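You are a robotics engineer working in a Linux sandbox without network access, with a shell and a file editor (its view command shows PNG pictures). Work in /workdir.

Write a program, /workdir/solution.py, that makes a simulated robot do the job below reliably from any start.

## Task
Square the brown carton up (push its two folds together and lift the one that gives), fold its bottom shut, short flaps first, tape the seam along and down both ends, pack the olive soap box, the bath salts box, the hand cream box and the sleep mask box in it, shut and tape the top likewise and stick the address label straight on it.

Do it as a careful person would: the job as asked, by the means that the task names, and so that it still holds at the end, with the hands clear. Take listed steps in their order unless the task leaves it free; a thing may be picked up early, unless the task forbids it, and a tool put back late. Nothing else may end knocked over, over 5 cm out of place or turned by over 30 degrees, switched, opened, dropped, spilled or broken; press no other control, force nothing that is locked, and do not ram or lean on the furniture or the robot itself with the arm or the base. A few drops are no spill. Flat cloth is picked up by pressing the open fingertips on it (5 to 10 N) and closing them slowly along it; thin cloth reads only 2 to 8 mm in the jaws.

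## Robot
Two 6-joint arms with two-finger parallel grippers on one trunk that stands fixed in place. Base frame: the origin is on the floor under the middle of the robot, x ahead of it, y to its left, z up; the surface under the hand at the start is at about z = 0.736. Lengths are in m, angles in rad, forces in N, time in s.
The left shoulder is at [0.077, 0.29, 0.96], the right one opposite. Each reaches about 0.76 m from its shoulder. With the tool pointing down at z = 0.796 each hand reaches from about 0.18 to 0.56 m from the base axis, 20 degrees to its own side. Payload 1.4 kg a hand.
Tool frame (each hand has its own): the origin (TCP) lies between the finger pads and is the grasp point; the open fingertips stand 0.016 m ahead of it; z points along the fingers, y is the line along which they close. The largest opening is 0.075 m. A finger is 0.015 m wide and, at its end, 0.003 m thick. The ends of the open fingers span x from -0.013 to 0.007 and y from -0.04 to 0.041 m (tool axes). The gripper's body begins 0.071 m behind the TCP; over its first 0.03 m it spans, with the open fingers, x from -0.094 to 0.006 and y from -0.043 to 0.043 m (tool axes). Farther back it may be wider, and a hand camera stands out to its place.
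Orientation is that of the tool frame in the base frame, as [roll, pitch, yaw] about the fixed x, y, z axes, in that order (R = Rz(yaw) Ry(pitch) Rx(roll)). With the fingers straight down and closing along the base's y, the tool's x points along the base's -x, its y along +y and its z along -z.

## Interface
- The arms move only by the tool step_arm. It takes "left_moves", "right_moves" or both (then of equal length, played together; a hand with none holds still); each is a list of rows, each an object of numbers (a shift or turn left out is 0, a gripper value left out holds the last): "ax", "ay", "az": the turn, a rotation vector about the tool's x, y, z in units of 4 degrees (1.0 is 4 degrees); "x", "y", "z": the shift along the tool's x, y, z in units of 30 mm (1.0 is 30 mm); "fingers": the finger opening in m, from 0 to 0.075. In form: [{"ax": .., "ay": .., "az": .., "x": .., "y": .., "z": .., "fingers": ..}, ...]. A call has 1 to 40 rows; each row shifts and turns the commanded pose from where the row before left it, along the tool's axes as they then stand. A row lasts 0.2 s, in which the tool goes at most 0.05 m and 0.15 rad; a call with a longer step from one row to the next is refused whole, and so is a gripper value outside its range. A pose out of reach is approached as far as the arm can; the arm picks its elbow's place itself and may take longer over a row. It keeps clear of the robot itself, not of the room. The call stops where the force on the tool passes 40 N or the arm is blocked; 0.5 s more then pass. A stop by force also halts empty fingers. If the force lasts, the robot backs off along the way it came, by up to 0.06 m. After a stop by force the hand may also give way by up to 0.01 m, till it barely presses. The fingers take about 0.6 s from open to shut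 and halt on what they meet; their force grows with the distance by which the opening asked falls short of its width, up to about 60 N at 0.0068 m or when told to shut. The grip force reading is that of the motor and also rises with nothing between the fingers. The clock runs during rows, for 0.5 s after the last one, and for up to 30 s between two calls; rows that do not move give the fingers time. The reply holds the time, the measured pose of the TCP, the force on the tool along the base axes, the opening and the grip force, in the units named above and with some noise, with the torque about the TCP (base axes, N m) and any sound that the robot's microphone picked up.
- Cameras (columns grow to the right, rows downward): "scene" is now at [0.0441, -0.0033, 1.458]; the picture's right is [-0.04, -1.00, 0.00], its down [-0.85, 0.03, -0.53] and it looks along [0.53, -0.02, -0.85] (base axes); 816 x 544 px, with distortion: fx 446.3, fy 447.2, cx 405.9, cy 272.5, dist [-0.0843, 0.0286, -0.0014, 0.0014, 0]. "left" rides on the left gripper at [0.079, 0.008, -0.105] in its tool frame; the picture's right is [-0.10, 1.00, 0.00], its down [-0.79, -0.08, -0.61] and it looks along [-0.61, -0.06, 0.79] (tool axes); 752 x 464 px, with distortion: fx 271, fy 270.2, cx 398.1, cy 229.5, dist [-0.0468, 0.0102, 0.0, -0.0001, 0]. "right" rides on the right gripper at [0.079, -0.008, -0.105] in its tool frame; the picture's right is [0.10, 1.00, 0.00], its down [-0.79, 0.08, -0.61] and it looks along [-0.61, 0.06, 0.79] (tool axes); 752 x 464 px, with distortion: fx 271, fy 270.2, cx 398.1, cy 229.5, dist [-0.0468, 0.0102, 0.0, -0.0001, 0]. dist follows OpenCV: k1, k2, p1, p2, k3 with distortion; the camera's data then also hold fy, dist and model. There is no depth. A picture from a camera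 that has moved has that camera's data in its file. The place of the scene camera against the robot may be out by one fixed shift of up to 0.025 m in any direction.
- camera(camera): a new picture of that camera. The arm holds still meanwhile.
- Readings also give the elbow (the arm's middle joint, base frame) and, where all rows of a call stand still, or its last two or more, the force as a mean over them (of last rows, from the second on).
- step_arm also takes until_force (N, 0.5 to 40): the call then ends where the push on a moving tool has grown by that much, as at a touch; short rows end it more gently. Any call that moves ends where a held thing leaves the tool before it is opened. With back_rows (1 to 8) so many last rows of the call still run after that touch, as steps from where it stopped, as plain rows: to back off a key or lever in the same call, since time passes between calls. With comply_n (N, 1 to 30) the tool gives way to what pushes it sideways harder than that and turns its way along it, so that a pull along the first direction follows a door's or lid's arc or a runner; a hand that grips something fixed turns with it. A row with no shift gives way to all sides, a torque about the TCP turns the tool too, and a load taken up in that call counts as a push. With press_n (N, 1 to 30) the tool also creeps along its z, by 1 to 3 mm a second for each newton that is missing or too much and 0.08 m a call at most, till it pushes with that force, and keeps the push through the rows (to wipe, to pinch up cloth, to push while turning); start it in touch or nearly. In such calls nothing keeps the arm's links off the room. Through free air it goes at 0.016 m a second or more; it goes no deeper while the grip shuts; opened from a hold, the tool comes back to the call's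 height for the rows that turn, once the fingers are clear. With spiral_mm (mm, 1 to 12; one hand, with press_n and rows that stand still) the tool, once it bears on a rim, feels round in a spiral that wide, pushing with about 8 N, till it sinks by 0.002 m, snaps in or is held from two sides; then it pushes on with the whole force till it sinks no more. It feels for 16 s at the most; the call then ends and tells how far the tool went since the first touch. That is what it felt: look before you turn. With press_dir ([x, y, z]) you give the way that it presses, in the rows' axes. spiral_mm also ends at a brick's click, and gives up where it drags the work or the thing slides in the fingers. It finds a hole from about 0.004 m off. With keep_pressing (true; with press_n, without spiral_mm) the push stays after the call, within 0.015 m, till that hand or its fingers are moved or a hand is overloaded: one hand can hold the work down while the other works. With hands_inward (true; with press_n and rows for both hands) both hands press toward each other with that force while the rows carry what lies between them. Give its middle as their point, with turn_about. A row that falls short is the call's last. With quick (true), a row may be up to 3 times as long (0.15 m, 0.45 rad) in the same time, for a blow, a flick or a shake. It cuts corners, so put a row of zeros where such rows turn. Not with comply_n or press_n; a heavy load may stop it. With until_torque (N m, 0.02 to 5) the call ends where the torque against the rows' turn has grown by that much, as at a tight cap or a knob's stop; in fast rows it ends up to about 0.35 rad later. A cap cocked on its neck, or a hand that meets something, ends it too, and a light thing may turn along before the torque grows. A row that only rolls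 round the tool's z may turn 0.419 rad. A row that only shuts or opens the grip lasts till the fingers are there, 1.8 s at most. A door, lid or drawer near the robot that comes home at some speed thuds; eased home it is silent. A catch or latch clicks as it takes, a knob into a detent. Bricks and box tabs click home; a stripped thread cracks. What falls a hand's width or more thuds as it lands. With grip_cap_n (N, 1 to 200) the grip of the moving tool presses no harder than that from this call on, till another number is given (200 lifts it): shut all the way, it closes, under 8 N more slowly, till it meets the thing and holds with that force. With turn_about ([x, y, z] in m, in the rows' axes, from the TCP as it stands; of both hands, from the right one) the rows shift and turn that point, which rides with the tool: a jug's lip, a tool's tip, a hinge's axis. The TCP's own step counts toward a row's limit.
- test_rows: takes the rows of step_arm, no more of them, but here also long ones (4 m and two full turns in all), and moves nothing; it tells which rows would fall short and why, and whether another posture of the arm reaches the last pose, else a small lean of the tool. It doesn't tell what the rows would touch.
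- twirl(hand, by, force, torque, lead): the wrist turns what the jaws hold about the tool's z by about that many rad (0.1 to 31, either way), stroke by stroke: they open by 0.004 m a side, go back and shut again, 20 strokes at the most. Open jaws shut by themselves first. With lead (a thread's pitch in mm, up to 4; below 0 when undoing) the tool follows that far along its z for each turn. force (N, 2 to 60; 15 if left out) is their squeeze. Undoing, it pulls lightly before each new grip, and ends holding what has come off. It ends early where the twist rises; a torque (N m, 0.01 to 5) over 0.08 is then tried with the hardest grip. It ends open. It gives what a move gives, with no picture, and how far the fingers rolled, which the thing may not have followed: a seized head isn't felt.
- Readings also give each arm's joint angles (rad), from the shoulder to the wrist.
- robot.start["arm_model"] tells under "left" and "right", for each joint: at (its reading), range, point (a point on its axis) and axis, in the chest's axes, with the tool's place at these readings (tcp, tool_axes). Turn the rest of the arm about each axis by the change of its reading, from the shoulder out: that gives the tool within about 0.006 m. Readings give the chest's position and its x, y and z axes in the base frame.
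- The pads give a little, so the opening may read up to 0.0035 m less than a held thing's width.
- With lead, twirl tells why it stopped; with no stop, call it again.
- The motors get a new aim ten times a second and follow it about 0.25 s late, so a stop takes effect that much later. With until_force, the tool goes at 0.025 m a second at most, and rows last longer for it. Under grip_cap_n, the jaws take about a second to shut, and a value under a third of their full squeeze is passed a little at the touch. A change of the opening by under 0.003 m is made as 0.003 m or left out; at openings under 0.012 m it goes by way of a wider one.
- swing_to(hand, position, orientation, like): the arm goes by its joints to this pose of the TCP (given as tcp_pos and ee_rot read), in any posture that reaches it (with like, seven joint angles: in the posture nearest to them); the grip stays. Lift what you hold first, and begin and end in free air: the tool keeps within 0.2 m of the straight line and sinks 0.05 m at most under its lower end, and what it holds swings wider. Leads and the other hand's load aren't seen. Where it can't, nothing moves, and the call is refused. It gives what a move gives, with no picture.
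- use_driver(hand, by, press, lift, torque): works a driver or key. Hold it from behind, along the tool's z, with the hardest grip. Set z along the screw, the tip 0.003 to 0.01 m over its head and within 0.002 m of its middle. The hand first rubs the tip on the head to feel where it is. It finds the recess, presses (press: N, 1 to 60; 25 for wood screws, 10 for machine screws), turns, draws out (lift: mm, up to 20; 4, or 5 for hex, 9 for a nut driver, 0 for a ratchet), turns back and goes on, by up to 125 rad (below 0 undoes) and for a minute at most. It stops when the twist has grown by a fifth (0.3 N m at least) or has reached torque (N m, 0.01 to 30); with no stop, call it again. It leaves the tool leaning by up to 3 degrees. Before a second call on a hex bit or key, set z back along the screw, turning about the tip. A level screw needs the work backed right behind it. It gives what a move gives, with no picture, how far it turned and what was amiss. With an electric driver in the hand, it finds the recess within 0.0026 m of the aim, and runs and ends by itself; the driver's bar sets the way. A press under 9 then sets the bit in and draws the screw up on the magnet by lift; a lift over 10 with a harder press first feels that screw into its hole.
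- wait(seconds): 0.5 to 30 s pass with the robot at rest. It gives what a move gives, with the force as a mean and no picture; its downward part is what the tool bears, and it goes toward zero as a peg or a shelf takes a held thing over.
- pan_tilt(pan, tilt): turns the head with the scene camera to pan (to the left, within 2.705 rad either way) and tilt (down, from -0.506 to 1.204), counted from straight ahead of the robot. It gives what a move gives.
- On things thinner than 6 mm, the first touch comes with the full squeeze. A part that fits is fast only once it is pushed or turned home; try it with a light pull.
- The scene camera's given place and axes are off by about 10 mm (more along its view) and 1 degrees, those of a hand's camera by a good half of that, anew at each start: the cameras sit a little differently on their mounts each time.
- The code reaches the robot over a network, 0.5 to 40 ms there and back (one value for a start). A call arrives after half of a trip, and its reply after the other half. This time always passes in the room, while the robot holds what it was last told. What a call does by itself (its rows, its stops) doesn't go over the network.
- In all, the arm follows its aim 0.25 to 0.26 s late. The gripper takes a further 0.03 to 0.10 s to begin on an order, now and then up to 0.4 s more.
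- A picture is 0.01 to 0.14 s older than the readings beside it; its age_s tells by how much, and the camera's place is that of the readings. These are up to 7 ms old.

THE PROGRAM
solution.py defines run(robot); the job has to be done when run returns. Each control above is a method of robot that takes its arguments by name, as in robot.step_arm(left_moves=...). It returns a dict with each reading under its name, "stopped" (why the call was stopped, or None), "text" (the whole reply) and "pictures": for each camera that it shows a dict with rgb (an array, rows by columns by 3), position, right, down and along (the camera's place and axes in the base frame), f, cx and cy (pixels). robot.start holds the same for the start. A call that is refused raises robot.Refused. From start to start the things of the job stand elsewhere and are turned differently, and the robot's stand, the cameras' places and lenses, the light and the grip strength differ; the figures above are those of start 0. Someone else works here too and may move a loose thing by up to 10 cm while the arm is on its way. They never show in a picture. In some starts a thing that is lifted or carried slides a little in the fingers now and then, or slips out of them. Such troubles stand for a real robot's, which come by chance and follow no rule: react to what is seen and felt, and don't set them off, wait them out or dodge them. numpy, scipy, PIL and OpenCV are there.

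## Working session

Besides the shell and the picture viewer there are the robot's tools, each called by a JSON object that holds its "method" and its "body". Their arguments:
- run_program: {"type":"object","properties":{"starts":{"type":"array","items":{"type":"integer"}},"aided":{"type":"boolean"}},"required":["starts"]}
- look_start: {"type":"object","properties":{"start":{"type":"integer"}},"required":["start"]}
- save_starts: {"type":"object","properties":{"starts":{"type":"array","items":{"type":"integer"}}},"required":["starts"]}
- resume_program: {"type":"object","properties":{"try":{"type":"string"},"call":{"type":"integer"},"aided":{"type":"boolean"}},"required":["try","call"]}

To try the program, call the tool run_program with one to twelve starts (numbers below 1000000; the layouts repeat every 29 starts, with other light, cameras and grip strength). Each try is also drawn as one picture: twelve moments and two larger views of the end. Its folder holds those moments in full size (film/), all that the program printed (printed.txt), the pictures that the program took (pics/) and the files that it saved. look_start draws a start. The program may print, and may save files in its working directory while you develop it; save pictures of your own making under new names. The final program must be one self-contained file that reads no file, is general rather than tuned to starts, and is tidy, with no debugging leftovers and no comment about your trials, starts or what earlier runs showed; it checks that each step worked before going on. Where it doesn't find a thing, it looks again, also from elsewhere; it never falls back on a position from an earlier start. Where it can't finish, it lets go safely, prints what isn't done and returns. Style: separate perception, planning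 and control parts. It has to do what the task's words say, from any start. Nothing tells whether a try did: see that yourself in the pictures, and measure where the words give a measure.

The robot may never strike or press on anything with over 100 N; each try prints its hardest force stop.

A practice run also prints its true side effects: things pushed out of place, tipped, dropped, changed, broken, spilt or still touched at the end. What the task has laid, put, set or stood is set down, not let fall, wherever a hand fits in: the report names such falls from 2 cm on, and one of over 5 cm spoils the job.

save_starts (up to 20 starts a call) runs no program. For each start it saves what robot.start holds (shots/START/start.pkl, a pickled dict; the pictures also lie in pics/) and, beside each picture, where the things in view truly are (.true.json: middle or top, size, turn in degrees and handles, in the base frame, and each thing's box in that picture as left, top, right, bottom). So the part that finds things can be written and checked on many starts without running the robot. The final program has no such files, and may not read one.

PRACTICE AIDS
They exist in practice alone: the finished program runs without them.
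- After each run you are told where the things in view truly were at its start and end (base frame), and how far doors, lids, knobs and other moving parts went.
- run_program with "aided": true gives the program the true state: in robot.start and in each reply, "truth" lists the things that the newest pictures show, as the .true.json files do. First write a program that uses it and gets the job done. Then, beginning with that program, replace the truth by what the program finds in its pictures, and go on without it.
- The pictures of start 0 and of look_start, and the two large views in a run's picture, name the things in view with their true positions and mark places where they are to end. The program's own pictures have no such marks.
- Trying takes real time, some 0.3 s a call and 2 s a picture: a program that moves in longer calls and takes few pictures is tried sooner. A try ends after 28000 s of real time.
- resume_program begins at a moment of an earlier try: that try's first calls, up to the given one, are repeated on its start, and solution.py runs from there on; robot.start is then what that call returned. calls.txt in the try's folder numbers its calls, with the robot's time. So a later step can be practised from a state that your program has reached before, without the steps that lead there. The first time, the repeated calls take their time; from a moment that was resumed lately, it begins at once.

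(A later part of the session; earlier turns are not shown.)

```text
truly, at the start (base frame, m): brown carton middle [0.502, -0.065, 0.738], turned -82.0 degrees; olive soap box middle [0.446, 0.149, 0.752], turned 52.0 degrees; brown carton inside top [0.458, -0.072, 0.819], turned -82.0 degrees; bath salts box middle [0.442, 0.331, 0.757], turned -39.0 degrees; hand cream box middle [0.545, 0.127, 0.752], turned 59.0 degrees; sleep mask box middle [0.636, 0.297, 0.75], turned -110.0 degrees; address label middle [0.663, 0.133, 0.811], turned -83.0 degrees; brown carton left bottom flap middle [0.411, -0.048, 0.744], turned to 0.0 degrees (shut 90.0, open 0.0); brown carton front bottom flap middle [0.412, -0.078, 0.738], turned to 0.0 degrees (shut 90.0, open 0.0); brown carton left wall middle [0.498, -0.036, 0.744], turned to 2.0 degrees (shut 90.0, open 0.0); brown carton back bottom flap middle [0.434, -0.237, 0.747], turned to 0.0 degrees (shut 90.0, open 0.0); brown carton back wall middle [0.524, -0.224, 0.747], turned to 178.0 degrees (shut 90.0, open 0.0); brown carton left top flap middle [0.585, -0.024, 0.744], turned to 0.0 degrees (shut 90.0, open 0.0); brown carton front top flap middle [0.593, -0.053, 0.738], turned to 0.0 degrees (shut 90.0, open 0.0); twine spool middle [0.547, 0.369, 0.783], turned -92.0 degrees; brown carton back top flap middle [0.615, -0.211, 0.747], turned to 0.0 degrees (shut 90.0, open 0.0)
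truly, at the end (base frame, m): brown carton middle [0.324, -0.194, 0.867], turned -54.0 degrees; olive soap box middle [0.446, 0.149, 0.752], turned 52.0 degrees; brown carton inside top [0.39, -0.145, 0.912], turned -54.0 degrees; bath salts box middle [0.442, 0.331, 0.757], turned -39.0 degrees; address label middle [0.663, 0.133, 0.811], turned -83.0 degrees; red tape gun middle [0.44, -0.589, 0.765], turned 35.0 degrees; brown carton right bottom flap middle [0.456, -0.235, 0.955], turned to -0.6 degrees (shut 90.0, open 0.0); brown carton front bottom flap middle [0.323, -0.194, 0.959], turned to -0.3 degrees (shut 90.0, open 0.0); brown carton right wall middle [0.455, -0.235, 0.867], turned to 90.6 degrees (shut 90.0, open 0.0); note pad middle [0.492, -0.699, 0.742], turned -100.0 degrees; brown carton back bottom flap middle [0.455, -0.095, 0.959], turned to -1.4 degrees (shut 90.0, open 0.0); brown carton right top flap middle [0.455, -0.235, 0.78], turned to 0.4 degrees (shut 90.0, open 0.0); brown carton left bottom flap middle [0.346, -0.085, 0.927], turned to 70.9 degrees (shut 90.0, open 0.0); brown carton front top flap middle [0.323, -0.194, 0.776], turned to -1.0 degrees (shut 90.0, open 0.0)
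truly, parts that move: brown carton left bottom flap turns from 90 (shut) to 0 (open) degrees: 0 at the start, -42.8 to 131.7 on the way, 70.9 at the end; brown carton front bottom flap turns from 90 (shut) to 0 (open) degrees: 0 at the start, -0.3 to 0.4 on the way, -0.3 at the end; brown carton left wall turns from 90 (shut) to 0 (open) degrees: 2 at the start, 2 to 133.3 on the way, 90.6 at the end; brown carton back bottom flap turns from 90 (shut) to 0 (open) degrees: 0 at the start, -1.4 to 1.4 on the way, -1.4 at the end; brown carton back wall turns from 90 (shut) to 0 (open) degrees: 178 at the start, 46.7 to 178 on the way, 89.4 at the end; brown carton left top flap turns from 90 (shut) to 0 (open) degrees: 0 at the start, -0.3 to 0.2 on the way, -0.3 at the end; brown carton front top flap turns from 90 (shut) to 0 (open) degrees: 0 at the start, -1.9 to 1.4 on the way, -1 at the end; brown carton back top flap turns from 90 (shut) to 0 (open) degrees: 0 at the start, -0.2 to 0.6 on the way, 0.6 at the end
Trouble with squaring the carton up: the right hand has slipped or is caught.
Trouble with shutting and taping the bottom: an arm was stopped: stopped in row 12 (left hand): the force on the tool passed its l
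Trouble with shutting and taping the bottom: the arms have no room for it.
Trouble with shutting and taping the bottom: the arms have no room for it.
Trouble with shutting and taping the bottom: the arms have no room for it.
Trouble with shutting and taping the bottom: the arms have no room for it.

start 35: the program ran to its end; ended at 1044 s after 654 calls; force stops 0; side effects: none; picture: runs/083_start35/film.png
truly, at the start (base frame, m): brown carton middle [0.443, -0.179, 0.744], turned -72.0 degrees; olive soap box middle [0.492, 0.085, 0.756], turned -105.0 degrees; brown carton inside top [0.401, -0.193, 0.826], turned -72.0 degrees; bath salts box middle [0.337, 0.239, 0.761], turned -109.0 degrees; hand cream box middle [0.563, 0.266, 0.756], turned -83.0 degrees; sleep mask box middle [0.467, 0.19, 0.754], turned -73.0 degrees; address label middle [0.65, 0.01, 0.817], turned -68.0 degrees; brown carton left bottom flap middle [0.351, -0.178, 0.751], turned to 0.0 degrees (shut 90.0, open 0.0); brown carton front bottom flap middle [0.357, -0.207, 0.744], turned to 0.0 degrees (shut 90.0, open 0.0); brown carton left wall middle [0.434, -0.15, 0.751], turned to 2.0 degrees (shut 90.0, open 0.0); twine spool middle [0.447, 0.334, 0.789], turned -89.0 degrees; brown carton back bottom flap middle [0.406, -0.359, 0.753], turned to 0.0 degrees (shut 90.0, open 0.0); brown carton left top flap middle [0.517, -0.123, 0.751], turned to 0.0 degrees (shut 90.0, open 0.0); brown carton front top flap middle [0.53, -0.151, 0.744], turned to 0.0 degrees (shut 90.0, open 0.0); brown carton back wall middle [0.493, -0.331, 0.753], turned to 178.0 degrees (shut 90.0, open 0.0); brown carton back top flap middle [0.58, -0.303, 0.753], turned to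 0.0 degrees (shut 90.0, open 0.0)
truly, at the end (base frame, m): olive soap box middle [0.489, 0.136, 0.756], turned -87.0 degrees; brown carton inside top [0.383, -0.126, 0.918], turned -62.0 degrees; hand cream box middle [0.563, 0.266, 0.756], turned -83.0 degrees; sleep mask box middle [0.467, 0.207, 0.754], turned -75.0 degrees; address label middle [0.65, 0.01, 0.817], turned -68.0 degrees; brown carton left bottom flap middle [0.341, -0.071, 0.961], turned to 2.6 degrees (shut 90.0, open 0.0); brown carton right bottom flap middle [0.445, -0.266, 0.961], turned to 1.4 degrees (shut 90.0, open 0.0); brown carton left wall middle [0.341, -0.069, 0.874], turned to 58.4 degrees (shut 90.0, open 0.0); brown carton back bottom flap middle [0.474, -0.172, 0.965], turned to 0.9 degrees (shut 90.0, open 0.0); brown carton back wall middle [0.474, -0.172, 0.874], turned to 121.6 degrees (shut 90.0, open 0.0); brown carton front bottom flap middle [0.311, -0.165, 0.965], turned to -1.4 degrees (shut 90.0, open 0.0); brown carton left top flap middle [0.341, -0.069, 0.786], turned to -0.2 degrees (shut 90.0, open 0.0); brown carton right wall middle [0.445, -0.267, 0.874], turned to 58.4 degrees (shut 90.0, open 0.0); brown carton back top flap middle [0.474, -0.172, 0.782], turned to 0.8 degrees (shut 90.0, open 0.0); brown carton right top flap middle [0.445, -0.267, 0.786], turned to 0.3 degrees (shut 90.0, open 0.0); label feeder middle [0.674, 0.02, 0.78], turned -68.0 degrees
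truly, parts that move: brown carton left bottom flap turns from 90 (shut) to 0 (open) degrees: 0 at the start, -37 to 8.7 on the way, 2.6 at the end; brown carton front bottom flap turns from 90 (shut) to 0 (open) degrees: 0 at the start, -2 to 1 on the way, -1.4 at the end; brown carton left wall turns from 90 (shut) to 0 (open) degrees: 2 at the start, 2 to 132.2 on the way, 58.4 at the end; brown carton back bottom flap turns from 90 (shut) to 0 (open) degrees: 0 at the start, -1.8 to 1.3 on the way, 0.9 at the end; brown carton left top flap turns from 90 (shut) to 0 (open) degrees: 0 at the start, -0.2 to 0 on the way, -0.2 at the end; brown carton front top flap turns from 90 (shut) to 0 (open) degrees: 0 at the start, 0 to 1.5 on the way, 0.5 at the end; brown carton back wall turns from 90 (shut) to 0 (open) degrees: 178 at the start, 47.8 to 178 on the way, 121.6 at the end; brown carton back top flap turns from 90 (shut) to 0 (open) degrees: 0 at the start, -0.6 to 0.9 on the way, 0.8 at the end
Trouble with squaring the carton up: it has stayed flat.
Trouble with squaring the carton up: it has stayed flat.
Trouble with squaring the carton up: it has stayed flat.
Trouble with squaring the carton up: it has stayed flat.
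Trouble with shutting and taping the bottom: the flaps have sprung back.
Trouble with shutting and taping the bottom: the left hand has slipped or is caught.
Trouble with shutting and taping the bottom: the left hand has slipped or is caught.
Trouble with shutting and taping the bottom: the left hand has slipped or is caught.
Trouble with shutting and taping the bottom: the left hand has slipped or is caught.

start 36: the program ran to its end; ended at 598 s after 389 calls; force stops 0; side effects: none; picture: runs/083_start36/film.png
truly, at the start (base frame, m): brown carton middle [0.39, -0.135, 0.744], turned -87.0 degrees; olive soap box middle [0.34, 0.112, 0.756], turned 162.0 degrees; brown carton inside top [0.345, -0.138, 0.826], turned -87.0 degrees; bath salts box middle [0.647, 0.138, 0.761], turned -68.0 degrees; hand cream box middle [0.493, 0.272, 0.756], turned 65.0 degrees; sleep mask box middle [0.347, 0.201, 0.754], turned -9.0 degrees; address label middle [0.444, 0.111, 0.817], turned -92.0 degrees; brown carton left bottom flap middle [0.301, -0.11, 0.751], turned to 0.0 degrees (shut 90.0, open 0.0); brown carton front bottom flap middle [0.299, -0.14, 0.744], turned to 0.0 degrees (shut 90.0, open 0.0); brown carton left wall middle [0.388, -0.105, 0.751], turned to 2.0 degrees (shut 90.0, open 0.0); label feeder middle [0.47, 0.11, 0.78], turned -92.0 degrees; brown carton left top flap middle [0.476, -0.101, 0.751], turned to 0.0 degrees (shut 90.0, open 0.0); twine spool middle [0.428, 0.365, 0.784], turned -88.0 degrees; brown carton front top flap middle [0.481, -0.131, 0.744], turned to 0.0 degrees (shut 90.0, open 0.0); brown carton back bottom flap middle [0.306, -0.3, 0.754], turned to 0.0 degrees (shut 90.0, open 0.0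); brown carton back wall middle [0.398, -0.295, 0.754], turned to 178.0 degrees (shut 90.0, open 0.0)
truly, at the end (base frame, m): brown carton middle [0.418, -0.156, 0.744], turned -110.0 degrees; olive soap box middle [0.34, 0.112, 0.756], turned 162.0 degrees; brown carton inside top [0.376, -0.141, 0.826], turned -110.0 degrees; bath salts box middle [0.647, 0.138, 0.761], turned -68.0 degrees; hand cream box middle [0.493, 0.272, 0.756], turned 65.0 degrees; sleep mask box middle [0.347, 0.201, 0.754], turned -9.0 degrees; address label middle [0.444, 0.111, 0.817], turned -92.0 degrees; brown carton right top flap middle [0.437, -0.364, 0.747], turned to 0.0 degrees (shut 90.0, open 0.0); brown carton back wall middle [0.365, -0.307, 0.754], turned to 178.0 degrees (shut 90.0, open 0.0); brown carton back top flap middle [0.451, -0.337, 0.753], turned to 0.4 degrees (shut 90.0, open 0.0); red tape gun middle [0.541, -0.466, 0.771], turned 28.0 degrees; note pad middle [0.453, -0.704, 0.748], turned -96.0 degrees; brown carton back bottom flap middle [0.279, -0.276, 0.753], turned to 0.3 degrees (shut 90.0, open 0.0)
truly, parts that move: brown carton left bottom flap turns from 90 (shut) to 0 (open) degrees: 0 at the start, 0 to 0.4 on the way, 0.3 at the end; brown carton front bottom flap turns from 90 (shut) to 0 (open) degrees: 0 at the start, 0 to 0.1 on the way, 0.1 at the end; brown carton left wall turns from 90 (shut) to 0 (open) degrees: 2 at the start, 2 to 2 on the way, 2 at the end; brown carton left top flap turns from 90 (shut) to 0 (open) degrees: 0 at the start, 0 to 0.4 on the way, 0.3 at the end; brown carton front top flap turns from 90 (shut) to 0 (open) degrees: 0 at the start, 0 to 0 on the way, -0 at the end; brown carton back bottom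 flap turns from 90 (shut) to 0 (open) degrees: 0 at the start, 0 to 0.3 on the way, 0.3 at the end; brown carton back wall turns from 90 (shut) to 0 (open) degrees: 178 at the start, 178 to 178 on the way, 178 at the end; brown carton back top flap turns from 90 (shut) to 0 (open) degrees: 0 at the start, 0 to 0.4 on the way, 0.4 at the end
/workdir/dev/dev.py:65: UserWarning: Optimal rotation is not uniquely or poorly defined for the given sets of vectors.
  R=Rotation.align_vectors(B-B.mean(0),A-A.mean(0))[0].as_matrix();P=(B.mean(0)-R@A.mean(0),R)
Trouble with squaring the carton up: it has stayed flat.
Trouble with squaring the carton up: it has stayed flat.
Trouble with squaring the carton up: the right hand has slipped or is caught.
Trouble with squaring the carton up: it has stayed flat.
Trouble with squaring the carton up: it has stayed flat.

start 37: the program ran to its end; ended at 557 s after 302 calls; force stops 0; side effects: supply salts on the floor; picture: runs/083_start37/film.png
truly, at the start (base frame, m): brown carton middle [0.426, -0.206, 0.742], turned -73.0 degrees; olive soap box middle [0.433, 0.027, 0.755], turned 14.0 degrees; brown carton inside top [0.383, -0.219, 0.824], turned -73.0 degrees; bath salts box middle [0.295, -0.012, 0.76], turned -39.0 degrees; hand cream box middle [0.298, 0.099, 0.755], turned 53.0 degrees; sleep mask box middle [0.481, 0.177, 0.753], turned -131.0 degrees; address label middle [0.584, 0.041, 0.816], turned -110.0 degrees; brown carton left bottom flap middle [0.334, -0.202, 0.749], turned to 0.0 degrees (shut 90.0, open 0.0); brown carton front bottom flap middle [0.339, -0.232, 0.742], turned to 0.0 degrees (shut 90.0, open 0.0); brown carton left wall middle [0.417, -0.177, 0.749], turned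 to 2.0 degrees (shut 90.0, open 0.0); brown carton left top flap middle [0.501, -0.152, 0.749], turned to 0.0 degrees (shut 90.0, open 0.0); brown carton front top flap middle [0.513, -0.179, 0.742], turned to 0.0 degrees (shut 90.0, open 0.0); brown carton back bottom flap middle [0.385, -0.385, 0.752], turned to 0.0 degrees (shut 90.0, open 0.0); twine spool middle [0.392, 0.285, 0.781], turned -88.0 degrees; brown carton back wall middle [0.472, -0.359, 0.752], turned to 178.0 degrees (shut 90.0, open 0.0); brown carton back top flap middle [0.56, -0.332, 0.752], turned to 0.0 degrees (shut 90.0, open 0.0)
truly, at the end (base frame, m): brown carton middle [0.277, -0.151, 0.872], turned -58.0 degrees; olive soap box middle [0.433, 0.027, 0.755], turned 14.0 degrees; hand cream box middle [0.298, 0.099, 0.755], turned 53.0 degrees; sleep mask box middle [0.481, 0.177, 0.753], turned -131.0 degrees; address label middle [0.584, 0.041, 0.816], turned -110.0 degrees; brown carton right bottom flap middle [0.418, -0.242, 0.959], turned to -0.1 degrees (shut 90.0, open 0.0); red tape gun middle [0.412, -0.595, 0.769], turned 32.0 degrees; brown carton right wall middle [0.418, -0.242, 0.872], turned to 59.5 degrees (shut 90.0, open 0.0); brown carton front bottom flap middle [0.277, -0.151, 0.963], turned to -1.3 degrees (shut 90.0, open 0.0); brown carton right top flap middle [0.418, -0.241, 0.784], turned to 0.9 degrees (shut 90.0, open 0.0); brown carton left bottom flap middle [0.3, -0.052, 0.959], turned to -0.6 degrees (shut 90.0, open 0.0); brown carton back bottom flap middle [0.44, -0.144, 0.963], turned to 0.3 degrees (shut 90.0, open 0.0); note pad middle [0.412, -0.785, 0.746], turned -96.0 degrees; brown carton back wall middle [0.44, -0.143, 0.872], turned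 to 120.5 degrees (shut 90.0, open 0.0); brown carton left wall middle [0.3, -0.052, 0.872], turned to 59.5 degrees (shut 90.0, open 0.0)
truly, parts that move: brown carton left bottom flap turns from 90 (shut) to 0 (open) degrees: 0 at the start, -43.7 to 1.2 on the way, -0.6 at the end; brown carton front bottom flap turns from 90 (shut) to 0 (open) degrees: 0 at the start, -1.5 to 0.2 on the way, -1.3 at the end; brown carton left wall turns from 90 (shut) to 0 (open) degrees: 2 at the start, 2 to 132 on the way, 59.5 at the end; brown carton left top flap turns from 90 (shut) to 0 (open) degrees: 0 at the start, -0.7 to 0.4 on the way, 0.4 at the end; brown carton front top flap turns from 90 (shut) to 0 (open) degrees: 0 at the start, 0 to 2 on the way, 1.7 at the end; brown carton back bottom flap turns from 90 (shut) to 0 (open) degrees: 0 at the start, -1.9 to 0.3 on the way, 0.3 at the end; brown carton back wall turns from 90 (shut) to 0 (open) degrees: 178 at the start, 48 to 178 on the way, 120.5 at the end; brown carton back top flap turns from 90 (shut) to 0 (open) degrees: 0 at the start, 0 to 0 on the way, 0 at the end
Trouble with shutting and taping the bottom: the flaps have sprung back.
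Trouble with shutting and taping the bottom: the bath salts box is not to be seen.
Trouble with shutting and taping the bottom: the bath salts box is not to be seen.
Trouble with shutting and taping the bottom: the bath salts box is not to be seen.
Trouble with shutting and taping the bottom: the bath salts box is not to be seen.

start 38: the program ran to its end; ended at 943 s after 537 calls; force stops 0; side effects: none; picture: runs/083_start38/film.png
truly, at the start (base frame, m): brown carton middle [0.384, -0.274, 0.75], turned 0.0 degrees; olive soap box middle [0.365, -0.052, 0.763], turned 88.0 degrees; brown carton inside top [0.384, -0.319, 0.832], turned 0.0 degrees; bath salts box middle [0.329, 0.107, 0.768], turned -108.0 degrees; hand cream box middle [0.44, -0.069, 0.763], turned 71.0 degrees; sleep mask box middle [0.442, 0.129, 0.761], turned -167.0 degrees; address label middle [0.563, -0.021, 0.824], turned -71.0 degrees; twine spool middle [0.421, 0.229, 0.791], turned -93.0 degrees; brown carton left wall middle [0.354, -0.274, 0.757], turned to 2.0 degrees (shut 90.0, open 0.0); brown carton left bottom flap middle [0.354, -0.362, 0.757], turned to 0.0 degrees (shut 90.0, open 0.0); brown carton left top flap middle [0.354, -0.187, 0.757], turned to 0.0 degrees (shut 90.0, open 0.0); brown carton front bottom flap middle [0.384, -0.365, 0.75], turned to 0.0 degrees (shut 90.0, open 0.0); brown carton front top flap middle [0.384, -0.183, 0.75], turned to 0.0 degrees (shut 90.0, open 0.0); brown carton back wall middle [0.544, -0.274, 0.76], turned to 178.0 degrees (shut 90.0, open 0.0); brown carton back bottom flap middle [0.544, -0.365, 0.76], turned to 0.0 degrees (shut 90.0, open 0.0); brown carton back top flap middle [0.544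, -0.183, 0.76], turned to 0.0 degrees (shut 90.0, open 0.0)
truly, at the end (base frame, m): brown carton middle [0.257, -0.142, 0.88], turned -61.0 degrees; bath salts box middle [0.329, 0.107, 0.768], turned -108.0 degrees; hand cream box middle [0.282, 0.171, 0.763], turned 83.0 degrees; sleep mask box middle [0.442, 0.129, 0.761], turned -167.0 degrees; address label middle [0.563, -0.021, 0.824], turned -71.0 degrees; brown carton right bottom flap middle [0.393, -0.238, 0.967], turned to 1.4 degrees (shut 90.0, open 0.0); red tape gun middle [0.456, -0.582, 0.777], turned 43.0 degrees; brown carton right wall middle [0.393, -0.239, 0.88], turned to 60.8 degrees (shut 90.0, open 0.0); brown carton right top flap middle [0.393, -0.238, 0.793], turned to 0.7 degrees (shut 90.0, open 0.0); brown carton front bottom flap middle [0.256, -0.143, 0.971], turned to -1.4 degrees (shut 90.0, open 0.0); brown carton left bottom flap middle [0.285, -0.045, 0.967], turned to 3.0 degrees (shut 90.0, open 0.0); brown carton back bottom flap middle [0.421, -0.14, 0.971], turned to -0.3 degrees (shut 90.0, open 0.0); brown carton back wall middle [0.42, -0.14, 0.88], turned to 119.2 degrees (shut 90.0, open 0.0); twine spool middle [0.421, 0.229, 0.791], turned -93.0 degrees; note pad middle [0.346, -0.838, 0.755], turned -101.0 degrees; brown carton left wall middle [0.285, -0.043, 0.88], turned to 60.8 degrees (shut 90.0, open 0.0)
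truly, parts that move: brown carton left wall turns from 90 (shut) to 0 (open) degrees: 2 at the start, 2 to 134 on the way, 60.8 at the end; brown carton left bottom flap turns from 90 (shut) to 0 (open) degrees: 0 at the start, -46.8 to 13.3 on the way, 3 at the end; brown carton left top flap turns from 90 (shut) to 0 (open) degrees: 0 at the start, -0.5 to 0 on the way, -0.5 at the end; brown carton front bottom flap turns from 90 (shut) to 0 (open) degrees: 0 at the start, -4.2 to 2 on the way, -1.4 at the end; brown carton front top flap turns from 90 (shut) to 0 (open) degrees: 0 at the start, 0 to 2.1 on the way, 1.3 at the end; brown carton back wall turns from 90 (shut) to 0 (open) degrees: 178 at the start, 46 to 178 on the way, 119.2 at the end; brown carton back bottom flap turns from 90 (shut) to 0 (open) degrees: 0 at the start, -1.4 to 0.5 on the way, -0.3 at the end; brown carton back top flap turns from 90 (shut) to 0 (open) degrees: 0 at the start, -0.2 to 0.3 on the way, 0.3 at the end
Trouble with squaring the carton up: the arms have no room for it.
Trouble with shutting and taping the bottom: the left hand has slipped or is caught.
Trouble with shutting and taping the bottom: the flaps have sprung back.
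Trouble with shutting and taping the bottom: the flaps have sprung back.
Trouble with shutting and taping the bottom: the flaps have sprung back.
Trouble with shutting and taping the bottom: the flaps have sprung back.
```

```bash
cd /workdir; for s in 29 30 33 34 37; do echo == $s; grep -E " tuck:" -B1 runs/083_start$s/trace.txt | grep -E "tuck:(229|23)| carton d" | head -7 | sed 's/ z\[-\?[01]\..*th/ th/; s/ lag//g' | cut -c1-170; done
```

```text
== 29
#141 carton d[2 1 2] r[0 0 1] th65 up[2 -1 -2 -6] lo[0 0 0 0] ERR d[0 1 -1] r[0 1 0] th-0 up[1 1 -1 0] lo[-2 0 0 0] ag0.89
#142 tuck:230 r[1 1 3] P[0 0 0] w40.1 C[377 -124 868] y-83 th65 [0 -1 -1 -6 0 1 0 0]
#143 tuck:231 r[1 1 4] P[0 0 -1] w2.6 C[378 -122 868] y-83 th65 [0 -2 -1 -6 0 1 0 0]
#144 tuck:233 l[1 3 -3] P[0 0 0] w0.0 C[378 -122 868] y-83 th65 [0 -2 -1 -6 0 1 0 0]
#145 tuck:236 l[-1 4 -3] P[0 -2 0] w0.0 r[1 1 4] P[0 1 0] w2.6 C[377 -122 868] y-83 th65 [0 -2 -1 -2 0 1 0 0]
#146 tuck:236 l[-1 -11 2] P[0 0 1] w0.0 r[0 21 4] P[0 1 0] w2.6 C[321 -123 870] y-51 th59 [0 -4 0 -6 0 1 0 0]
#147 tuck:236 l[-2 -5 28] P[3 -3 -13] w0.0 r[2 -1 3] P[0 -2 -1] w2.6 C[318 -150 868] y-48 th54 [0 -1 1 -6 0 0 -1 0]
== 30
#175 find carton d[0 -13 0] r[0 0 5] th64 up[3 1 -1 -5] lo[0 0 0 0] ERR d[1 1 -3] r[0 0 0] th0 up[2 1 0 0] lo[0 0 0 0] ag0.87
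#184 carton d[0 1 2] r[1 0 0] th64 up[3 0 -2 -5] lo[0 0 0 0] ERR d[1 2 -1] r[1 0 0] th0 up[2 1 -1 0] lo[-1 0 0 0] ag0.88
#185 tuck:230 r[3 -1 5] P[0 0 5] w40.1 C[387 -124 863] y-83 th64 [0 -1 -1 -5 0 0 0 0]
#186 tuck:231 r[3 -1 5] P[0 0 5] w2.7 C[388 -124 863] y-83 th64 [0 0 -1 -5 0 0 0 0]
#187 tuck:233 l[0 3 0] P[0 0 1] w0.0 C[388 -124 863] y-83 th64 [0 0 -1 -5 0 0 0 0]
#188 tuck:236 l[-1 2 0] P[0 -1 0] w0.0 r[2 0 5] P[0 1 5] w2.7 C[386 -124 864] y-82 th64 [0 0 -1 -1 0 0 0 0]
#189 tuck:236 l[-2 -11 6] P[0 0 1] w0.0 r[3 20 5] P[-1 1 5] w2.7 C[333 -126 865] y-51 th58 [0 -3 0 -5 0 0 0 0]
== 33
#166 carton d[-2 3 3] r[2 3 0] th69 up[2 -3 -5 -1] lo[0 0 0 0] ERR d[0 4 -10] r[1 -3 -1] th1 up[2 -5 -4 6] lo[-1 0 0 0] ag0.67
#167 tuck:230 r[2 1 0] P[0 0 0] w40.0 C[390 -182 885] y-95 th68 [0 1 -1 -7 0 0 0 0]
#168 tuck:231 r[2 0 -1] P[0 0 0] w2.5 C[391 -180 886] y-95 th68 [0 -1 -1 -7 0 0 0 0]
#169 tuck:233 l[2 4 -1] P[-1 1 1] w0.0 C[391 -180 886] y-95 th68 [0 -1 -1 -7 0 0 0 0]
#170 tuck:236 l[2 4 -1] P[-1 -1 1] w0.0 r[3 -1 -1] P[0 1 0] w2.5 C[391 -181 885] y-94 th68 [0 0 -1 -2 0 0 0 0]
#171 tuck:236 l[-5 -8 -4] P[-1 -1 1] w0.0 r[5 13 2] P[0 2 0] w2.5 C[336 -177 884] y-63 th57 [0 -2 -1 -7 0 0 0 0]
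#172 tuck:236 l[-4 25 -20] P[0 1 1] w0.0 r[0 0 0] P[0 -2 0] w2.5 C[326 -189 885] y-61 th56 [0 2 -1 -7 0 0 1 0]
== 34
#209 carton d[2 2 4] r[1 0 2] th67 up[0 -1 -2 -5] lo[0 0 0 0] ERR d[0 1 -3] r[0 0 0] th-1 up[0 0 0 1] lo[-1 0 0 0] ag0.92
#210 tuck:230 r[3 0 3] P[-1 0 4] w40.0 C[435 -131 867] y-87 th68 [0 -1 -1 -6 0 0 0 0]
#211 tuck:231 r[3 0 2] P[-1 0 5] w2.6 C[436 -129 867] y-87 th68 [0 -2 -1 -6 0 0 0 0]
#212 tuck:233 l[2 4 -3] P[0 -1 0] w0.0 C[436 -130 868] y-87 th68 [0 -1 -1 -6 0 0 0 0]
#213 tuck:236 l[1 2 -1] P[0 -2 0] w0.0 r[3 0 2] P[0 1 5] w2.6 C[434 -130 869] y-86 th67 [0 -1 -1 0 0 0 0 0]
#214 tuck:236 l[-4 -13 0] P[-1 0 1] w0.0 r[2 21 3] P[-1 1 5] w2.6 C[375 -130 869] y-53 th58 [0 -4 0 -6 0 0 0 0]
#215 tuck:236 l[-5 -5 36] P[0 5 -11] w0.0 r[3 12 2] P[-1 -4 4] w2.6 C[368 -145 868] y-49 th53 [0 -3 1 -6 0 0 0 0]
== 37
#139 find carton d[-1 -12 7] r[2 3 4] th64 up[2 -3 -1 -6] lo[0 0 0 0] ERR d[4 3 -8] r[-1 -4 1] th-3 up[1 -4 1 2] lo[0 -1 0 0] ag0.68
#148 carton d[-5 2 3] r[2 2 -3] th69 up[4 -1 -3 -1] lo[0 0 0 0] ERR d[-1 5 -6] r[1 -2 -1] th2 up[4 -2 -2 6] lo[-1 0 0 0] ag0.76
#149 tuck:230 r[0 0 2] P[0 0 0] w40.0 C[418 -131 883] y-85 th66 [0 1 -1 -7 0 1 0 0]
#150 tuck:231 r[-1 0 2] P[0 0 0] w2.6 C[418 -130 883] y-85 th67 [0 1 -1 -7 0 1 0 0]
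#151 tuck:233 l[2 0 5] P[0 0 1] w0.0 C[418 -130 883] y-85 th67 [0 1 -1 -7 0 1 0 0]
#152 tuck:236 l[1 1 5] P[0 -1 0] w0.0 r[-1 0 2] P[0 1 0] w2.6 C[417 -130 883] y-85 th67 [0 1 -1 -3 0 1 0 0]
#153 tuck:236 l[-3 -12 4] P[-1 0 1] w0.0 r[3 16 4] P[0 1 -1] w2.6 C[366 -132 881] y-54 th57 [-2 -3 0 -1 0 1 0 0]
```

```bash
cd /workdir && cut -c1-150 runs/083_start31/log.txt | head -12; grep -E "shift_open|draw" -A2 runs/083_start31/trace.txt | head -12 | sed 's/ lag//g' | cut -c1-170; echo; grep -E "las|lift_and_shear" runs/083_start30/trace.txt | head -9 | tail -5 | sed 's/ lag//g' | cut -c1-170; grep -A1 "stopped" runs/083_start30/log.txt | cut -c1-60; for s in 29 30 31 32 33 34 35 36 37 38; do echo -n "$s: "; grep -E "^>|^Trouble with sq" runs/083_start$s/log.txt | sed '/stand_up/q' | sed 's/Trouble with squaring the carton up: /!/; s/> #//' | cut -c1-75 | tr '\n' ';'; echo; done; sed -n 13,40p tmp/o1.py
```

```text
== step 1 at call 54 t 102 cpu 15
> #54 open_up (0.52 -0.18 -97) 
> #85 stand_up (0.47 -0.12 -90) 
== step 2 at call 123 t 220 cpu 27
> #123 move_gun (0.46 -0.58 39) 
> #139 tuck (0.45 -0.12 -86) 
#177 find carton d[324 -226 -13] r[8 -11 -56] th80 up[0 -4 -1 -9] lo[0 1 -1 0] FAILED ag0.11
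Trouble with shutting and taping the bottom: the carton is not to be seen.
#197 find carton d[191 -209 -23] r[-6 14 -39] th61 up[0 -12 -1 -9] lo[-1 0 0 2] FAILED ag0.10
Trouble with shutting and taping the bottom: the carton is not to be seen.
#217 find carton d[278 -235 -23] r[4 -11 -31] th52 up[1 -11 -1 -9] lo[0 0 0 0] FAILED ag0.05
Trouble with shutting and taping the bottom: the carton is not to be seen.

#144 lift_and_shear:148 l[0 1 -2] P[-1 0 1] w50.0 C[472 -222 769] y-75 z[-0.97 -0.25 -0. ] th25 [0 0 0 0 1 0 0 0]
#145 lift_and_shear:148 l[-1 1 0] P[-1 0 1] w50.0 C[472 -222 769] y-75 z[-0.97 -0.25 -0. ] th25 [0 0 0 0 1 0 0 0]
#146 lift_and_shear:149 l[1 0 5] P[0 0 0] w28.7 C[476 -224 765] y-75 z[-0.96 -0.26 0.01] th21 [0 0 0 -8 1 0 0 0]
#147 lift_and_shear:151 l[5 5 7] P[-1 -1 -1] w4.0 C[476 -227 771] y-72 z[-0.95 -0.3 0.08] th20 [0 0 0 -38 2 0 0 0]
#148 lift_and_shear:152 l[5 5 7] P[-1 -1 -1] w4.0 C[476 -227 771] y-72 z[-0.95 -0.3 0.08] th20 [0 0 0 -38 2 0 0 0]
  #80 stopped in row 3 (left hand): the held thing left the 
Trouble with squaring the carton up: an arm was stopped: sto
> #106 open_up (0.48 -0.22 -73) 
29: 54 open_up (0.42 -0.23 -104) ;82 stand_up (0.38 -0.13 -87) ;
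30: 54 move_gun (0.46 -0.57 40) ;71 move_box (0.29 0.30 54) ;!an arm was stopped: stopped in row 3 (left hand): the held thing left the ;106 open_up (0.48 -0.22 -73) ;136 stand_up (0.40 -0.12 -87) ;
31: 54 open_up (0.52 -0.18 -97) ;85 stand_up (0.47 -0.12 -90) ;
32: 54 open_up (0.40 -0.34 -98) -5 lift_and_shear:144 l.self;84 stand_up (0.36 -0.24 -104) 1 lift_and_shear:144 l.self;
33: 54 move_box (0.38 0.21 -47) ;74 open_up (0.47 -0.25 -88) ;105 stand_up (0.40 -0.18 -95) ;
34: 54 open_up (0.51 -0.13 -82) ;!the right hand has slipped or is caught.;112 open_up (0.52 -0.11 -81) ;144 stand_up (0.43 -0.13 -89) ;
35: 54 shift_flat (0.42 -0.16 -88) ;80 open_up (0.42 -0.15 -87) ;!it has stayed flat.;127 open_up (0.41 -0.13 -86) ;!it has stayed flat.;185 open_up (0.41 -0.12 -87) ;!it has stayed flat.;232 open_up (0.42 -0.11 -88) ;!it has stayed flat.;277 open_up (0.42 -0.09 -88) ;306 stand_up (0.38 -0.12 -88) ;
36: 54 shift_flat (0.40 -0.26 -105) ;80 open_up (0.40 -0.25 -105) ;!it has stayed flat.;134 open_up (0.41 -0.23 -105) ;!it has stayed flat.;190 shift_flat (0.40 -0.27 -105) ;216 open_up (0.41 -0.25 -105) ;!the right hand has slipped or is caught.;275 shift_flat (0.39 -0.26 -111) ;301 open_up (0.39 -0.24 -110) ;!it has stayed flat.;357 open_up (0.40 -0.23 -109) ;!it has stayed flat.;
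37: 54 move_gun (0.41 -0.59 32) ;69 open_up (0.44 -0.26 -73) ;99 stand_up (0.43 -0.13 -88) ;
38: 54 move_box (0.32 0.26 114) ;74 move_box (0.28 0.17 84) ;99 shift_flat (0.40 -0.27 -91) ;125 open_up (0.42 -0.26 -74) -6 lift_and_shear:144 l.self, 3 open_up:107 r.;157 stand_up (0.33 -0.17 -99) -5 lift_and_shear:144 l.self;
if __name__=='__main__':
  for d in sorted(sum((glob.glob('/workdir/runs/%s*'%r) for r in sys.argv[1:]),[])):
    if not os.path.exists(d+'/trace.pkl') or not glob.glob(d+'/job_*.pkl'): continue
    L=trace(d);G=None
    for i,t in enumerate(L):
        if t['where'].startswith('lift:') and not L[i-1]['where'].startswith('lift:'):
            G=G or gaugeof(d);o={h:[] for h in HANDS}
            for u in [L[i-3]]+L[i-1:i+3]:
                if not u['where'].startswith(('lift','open')): break
                c=true_carton(u['T']);c=c.at(compose(G,c.pose))
                for h in HANDS:
                    s=SIDE[h];P=u['pose'][h];tips=place(P,[(0,k*(u['w'][h]/2+.003),.016) for k in(-1,1)]+[(0,k*(u['w'][h]/2),.016) for k in(-1,1)])
                    W_=c.wall(NEAR if h=='left' else FAR);seam=place(W_,(-LONG/2,BOARD/2,0))
                    z=np.sort(tips[:,2])-seam[2]
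                    o[h].append(z[1] if h=='right' else z[-1])
            R=L[i-1]['pose']['right'][1];th=max(deg(true_carton(u['T']).angle) for u in L[i:i+5])
            print(d.split('/')[-1],t['n'],'R',np.round(np.array(o['right'])*1000,1),'L',np.round(np.array(o['left'])*1000,1),'lean %.0f acr %.0f'%(deg(np.arcsin(abs(R[2,1]))),deg(np.arcsin(R[2,0]))),'Lacr %.0f'%deg(np.arcsin(L[i-1]['pose']['left'][1][2,0])),'OK' if th>8 else '--')
```

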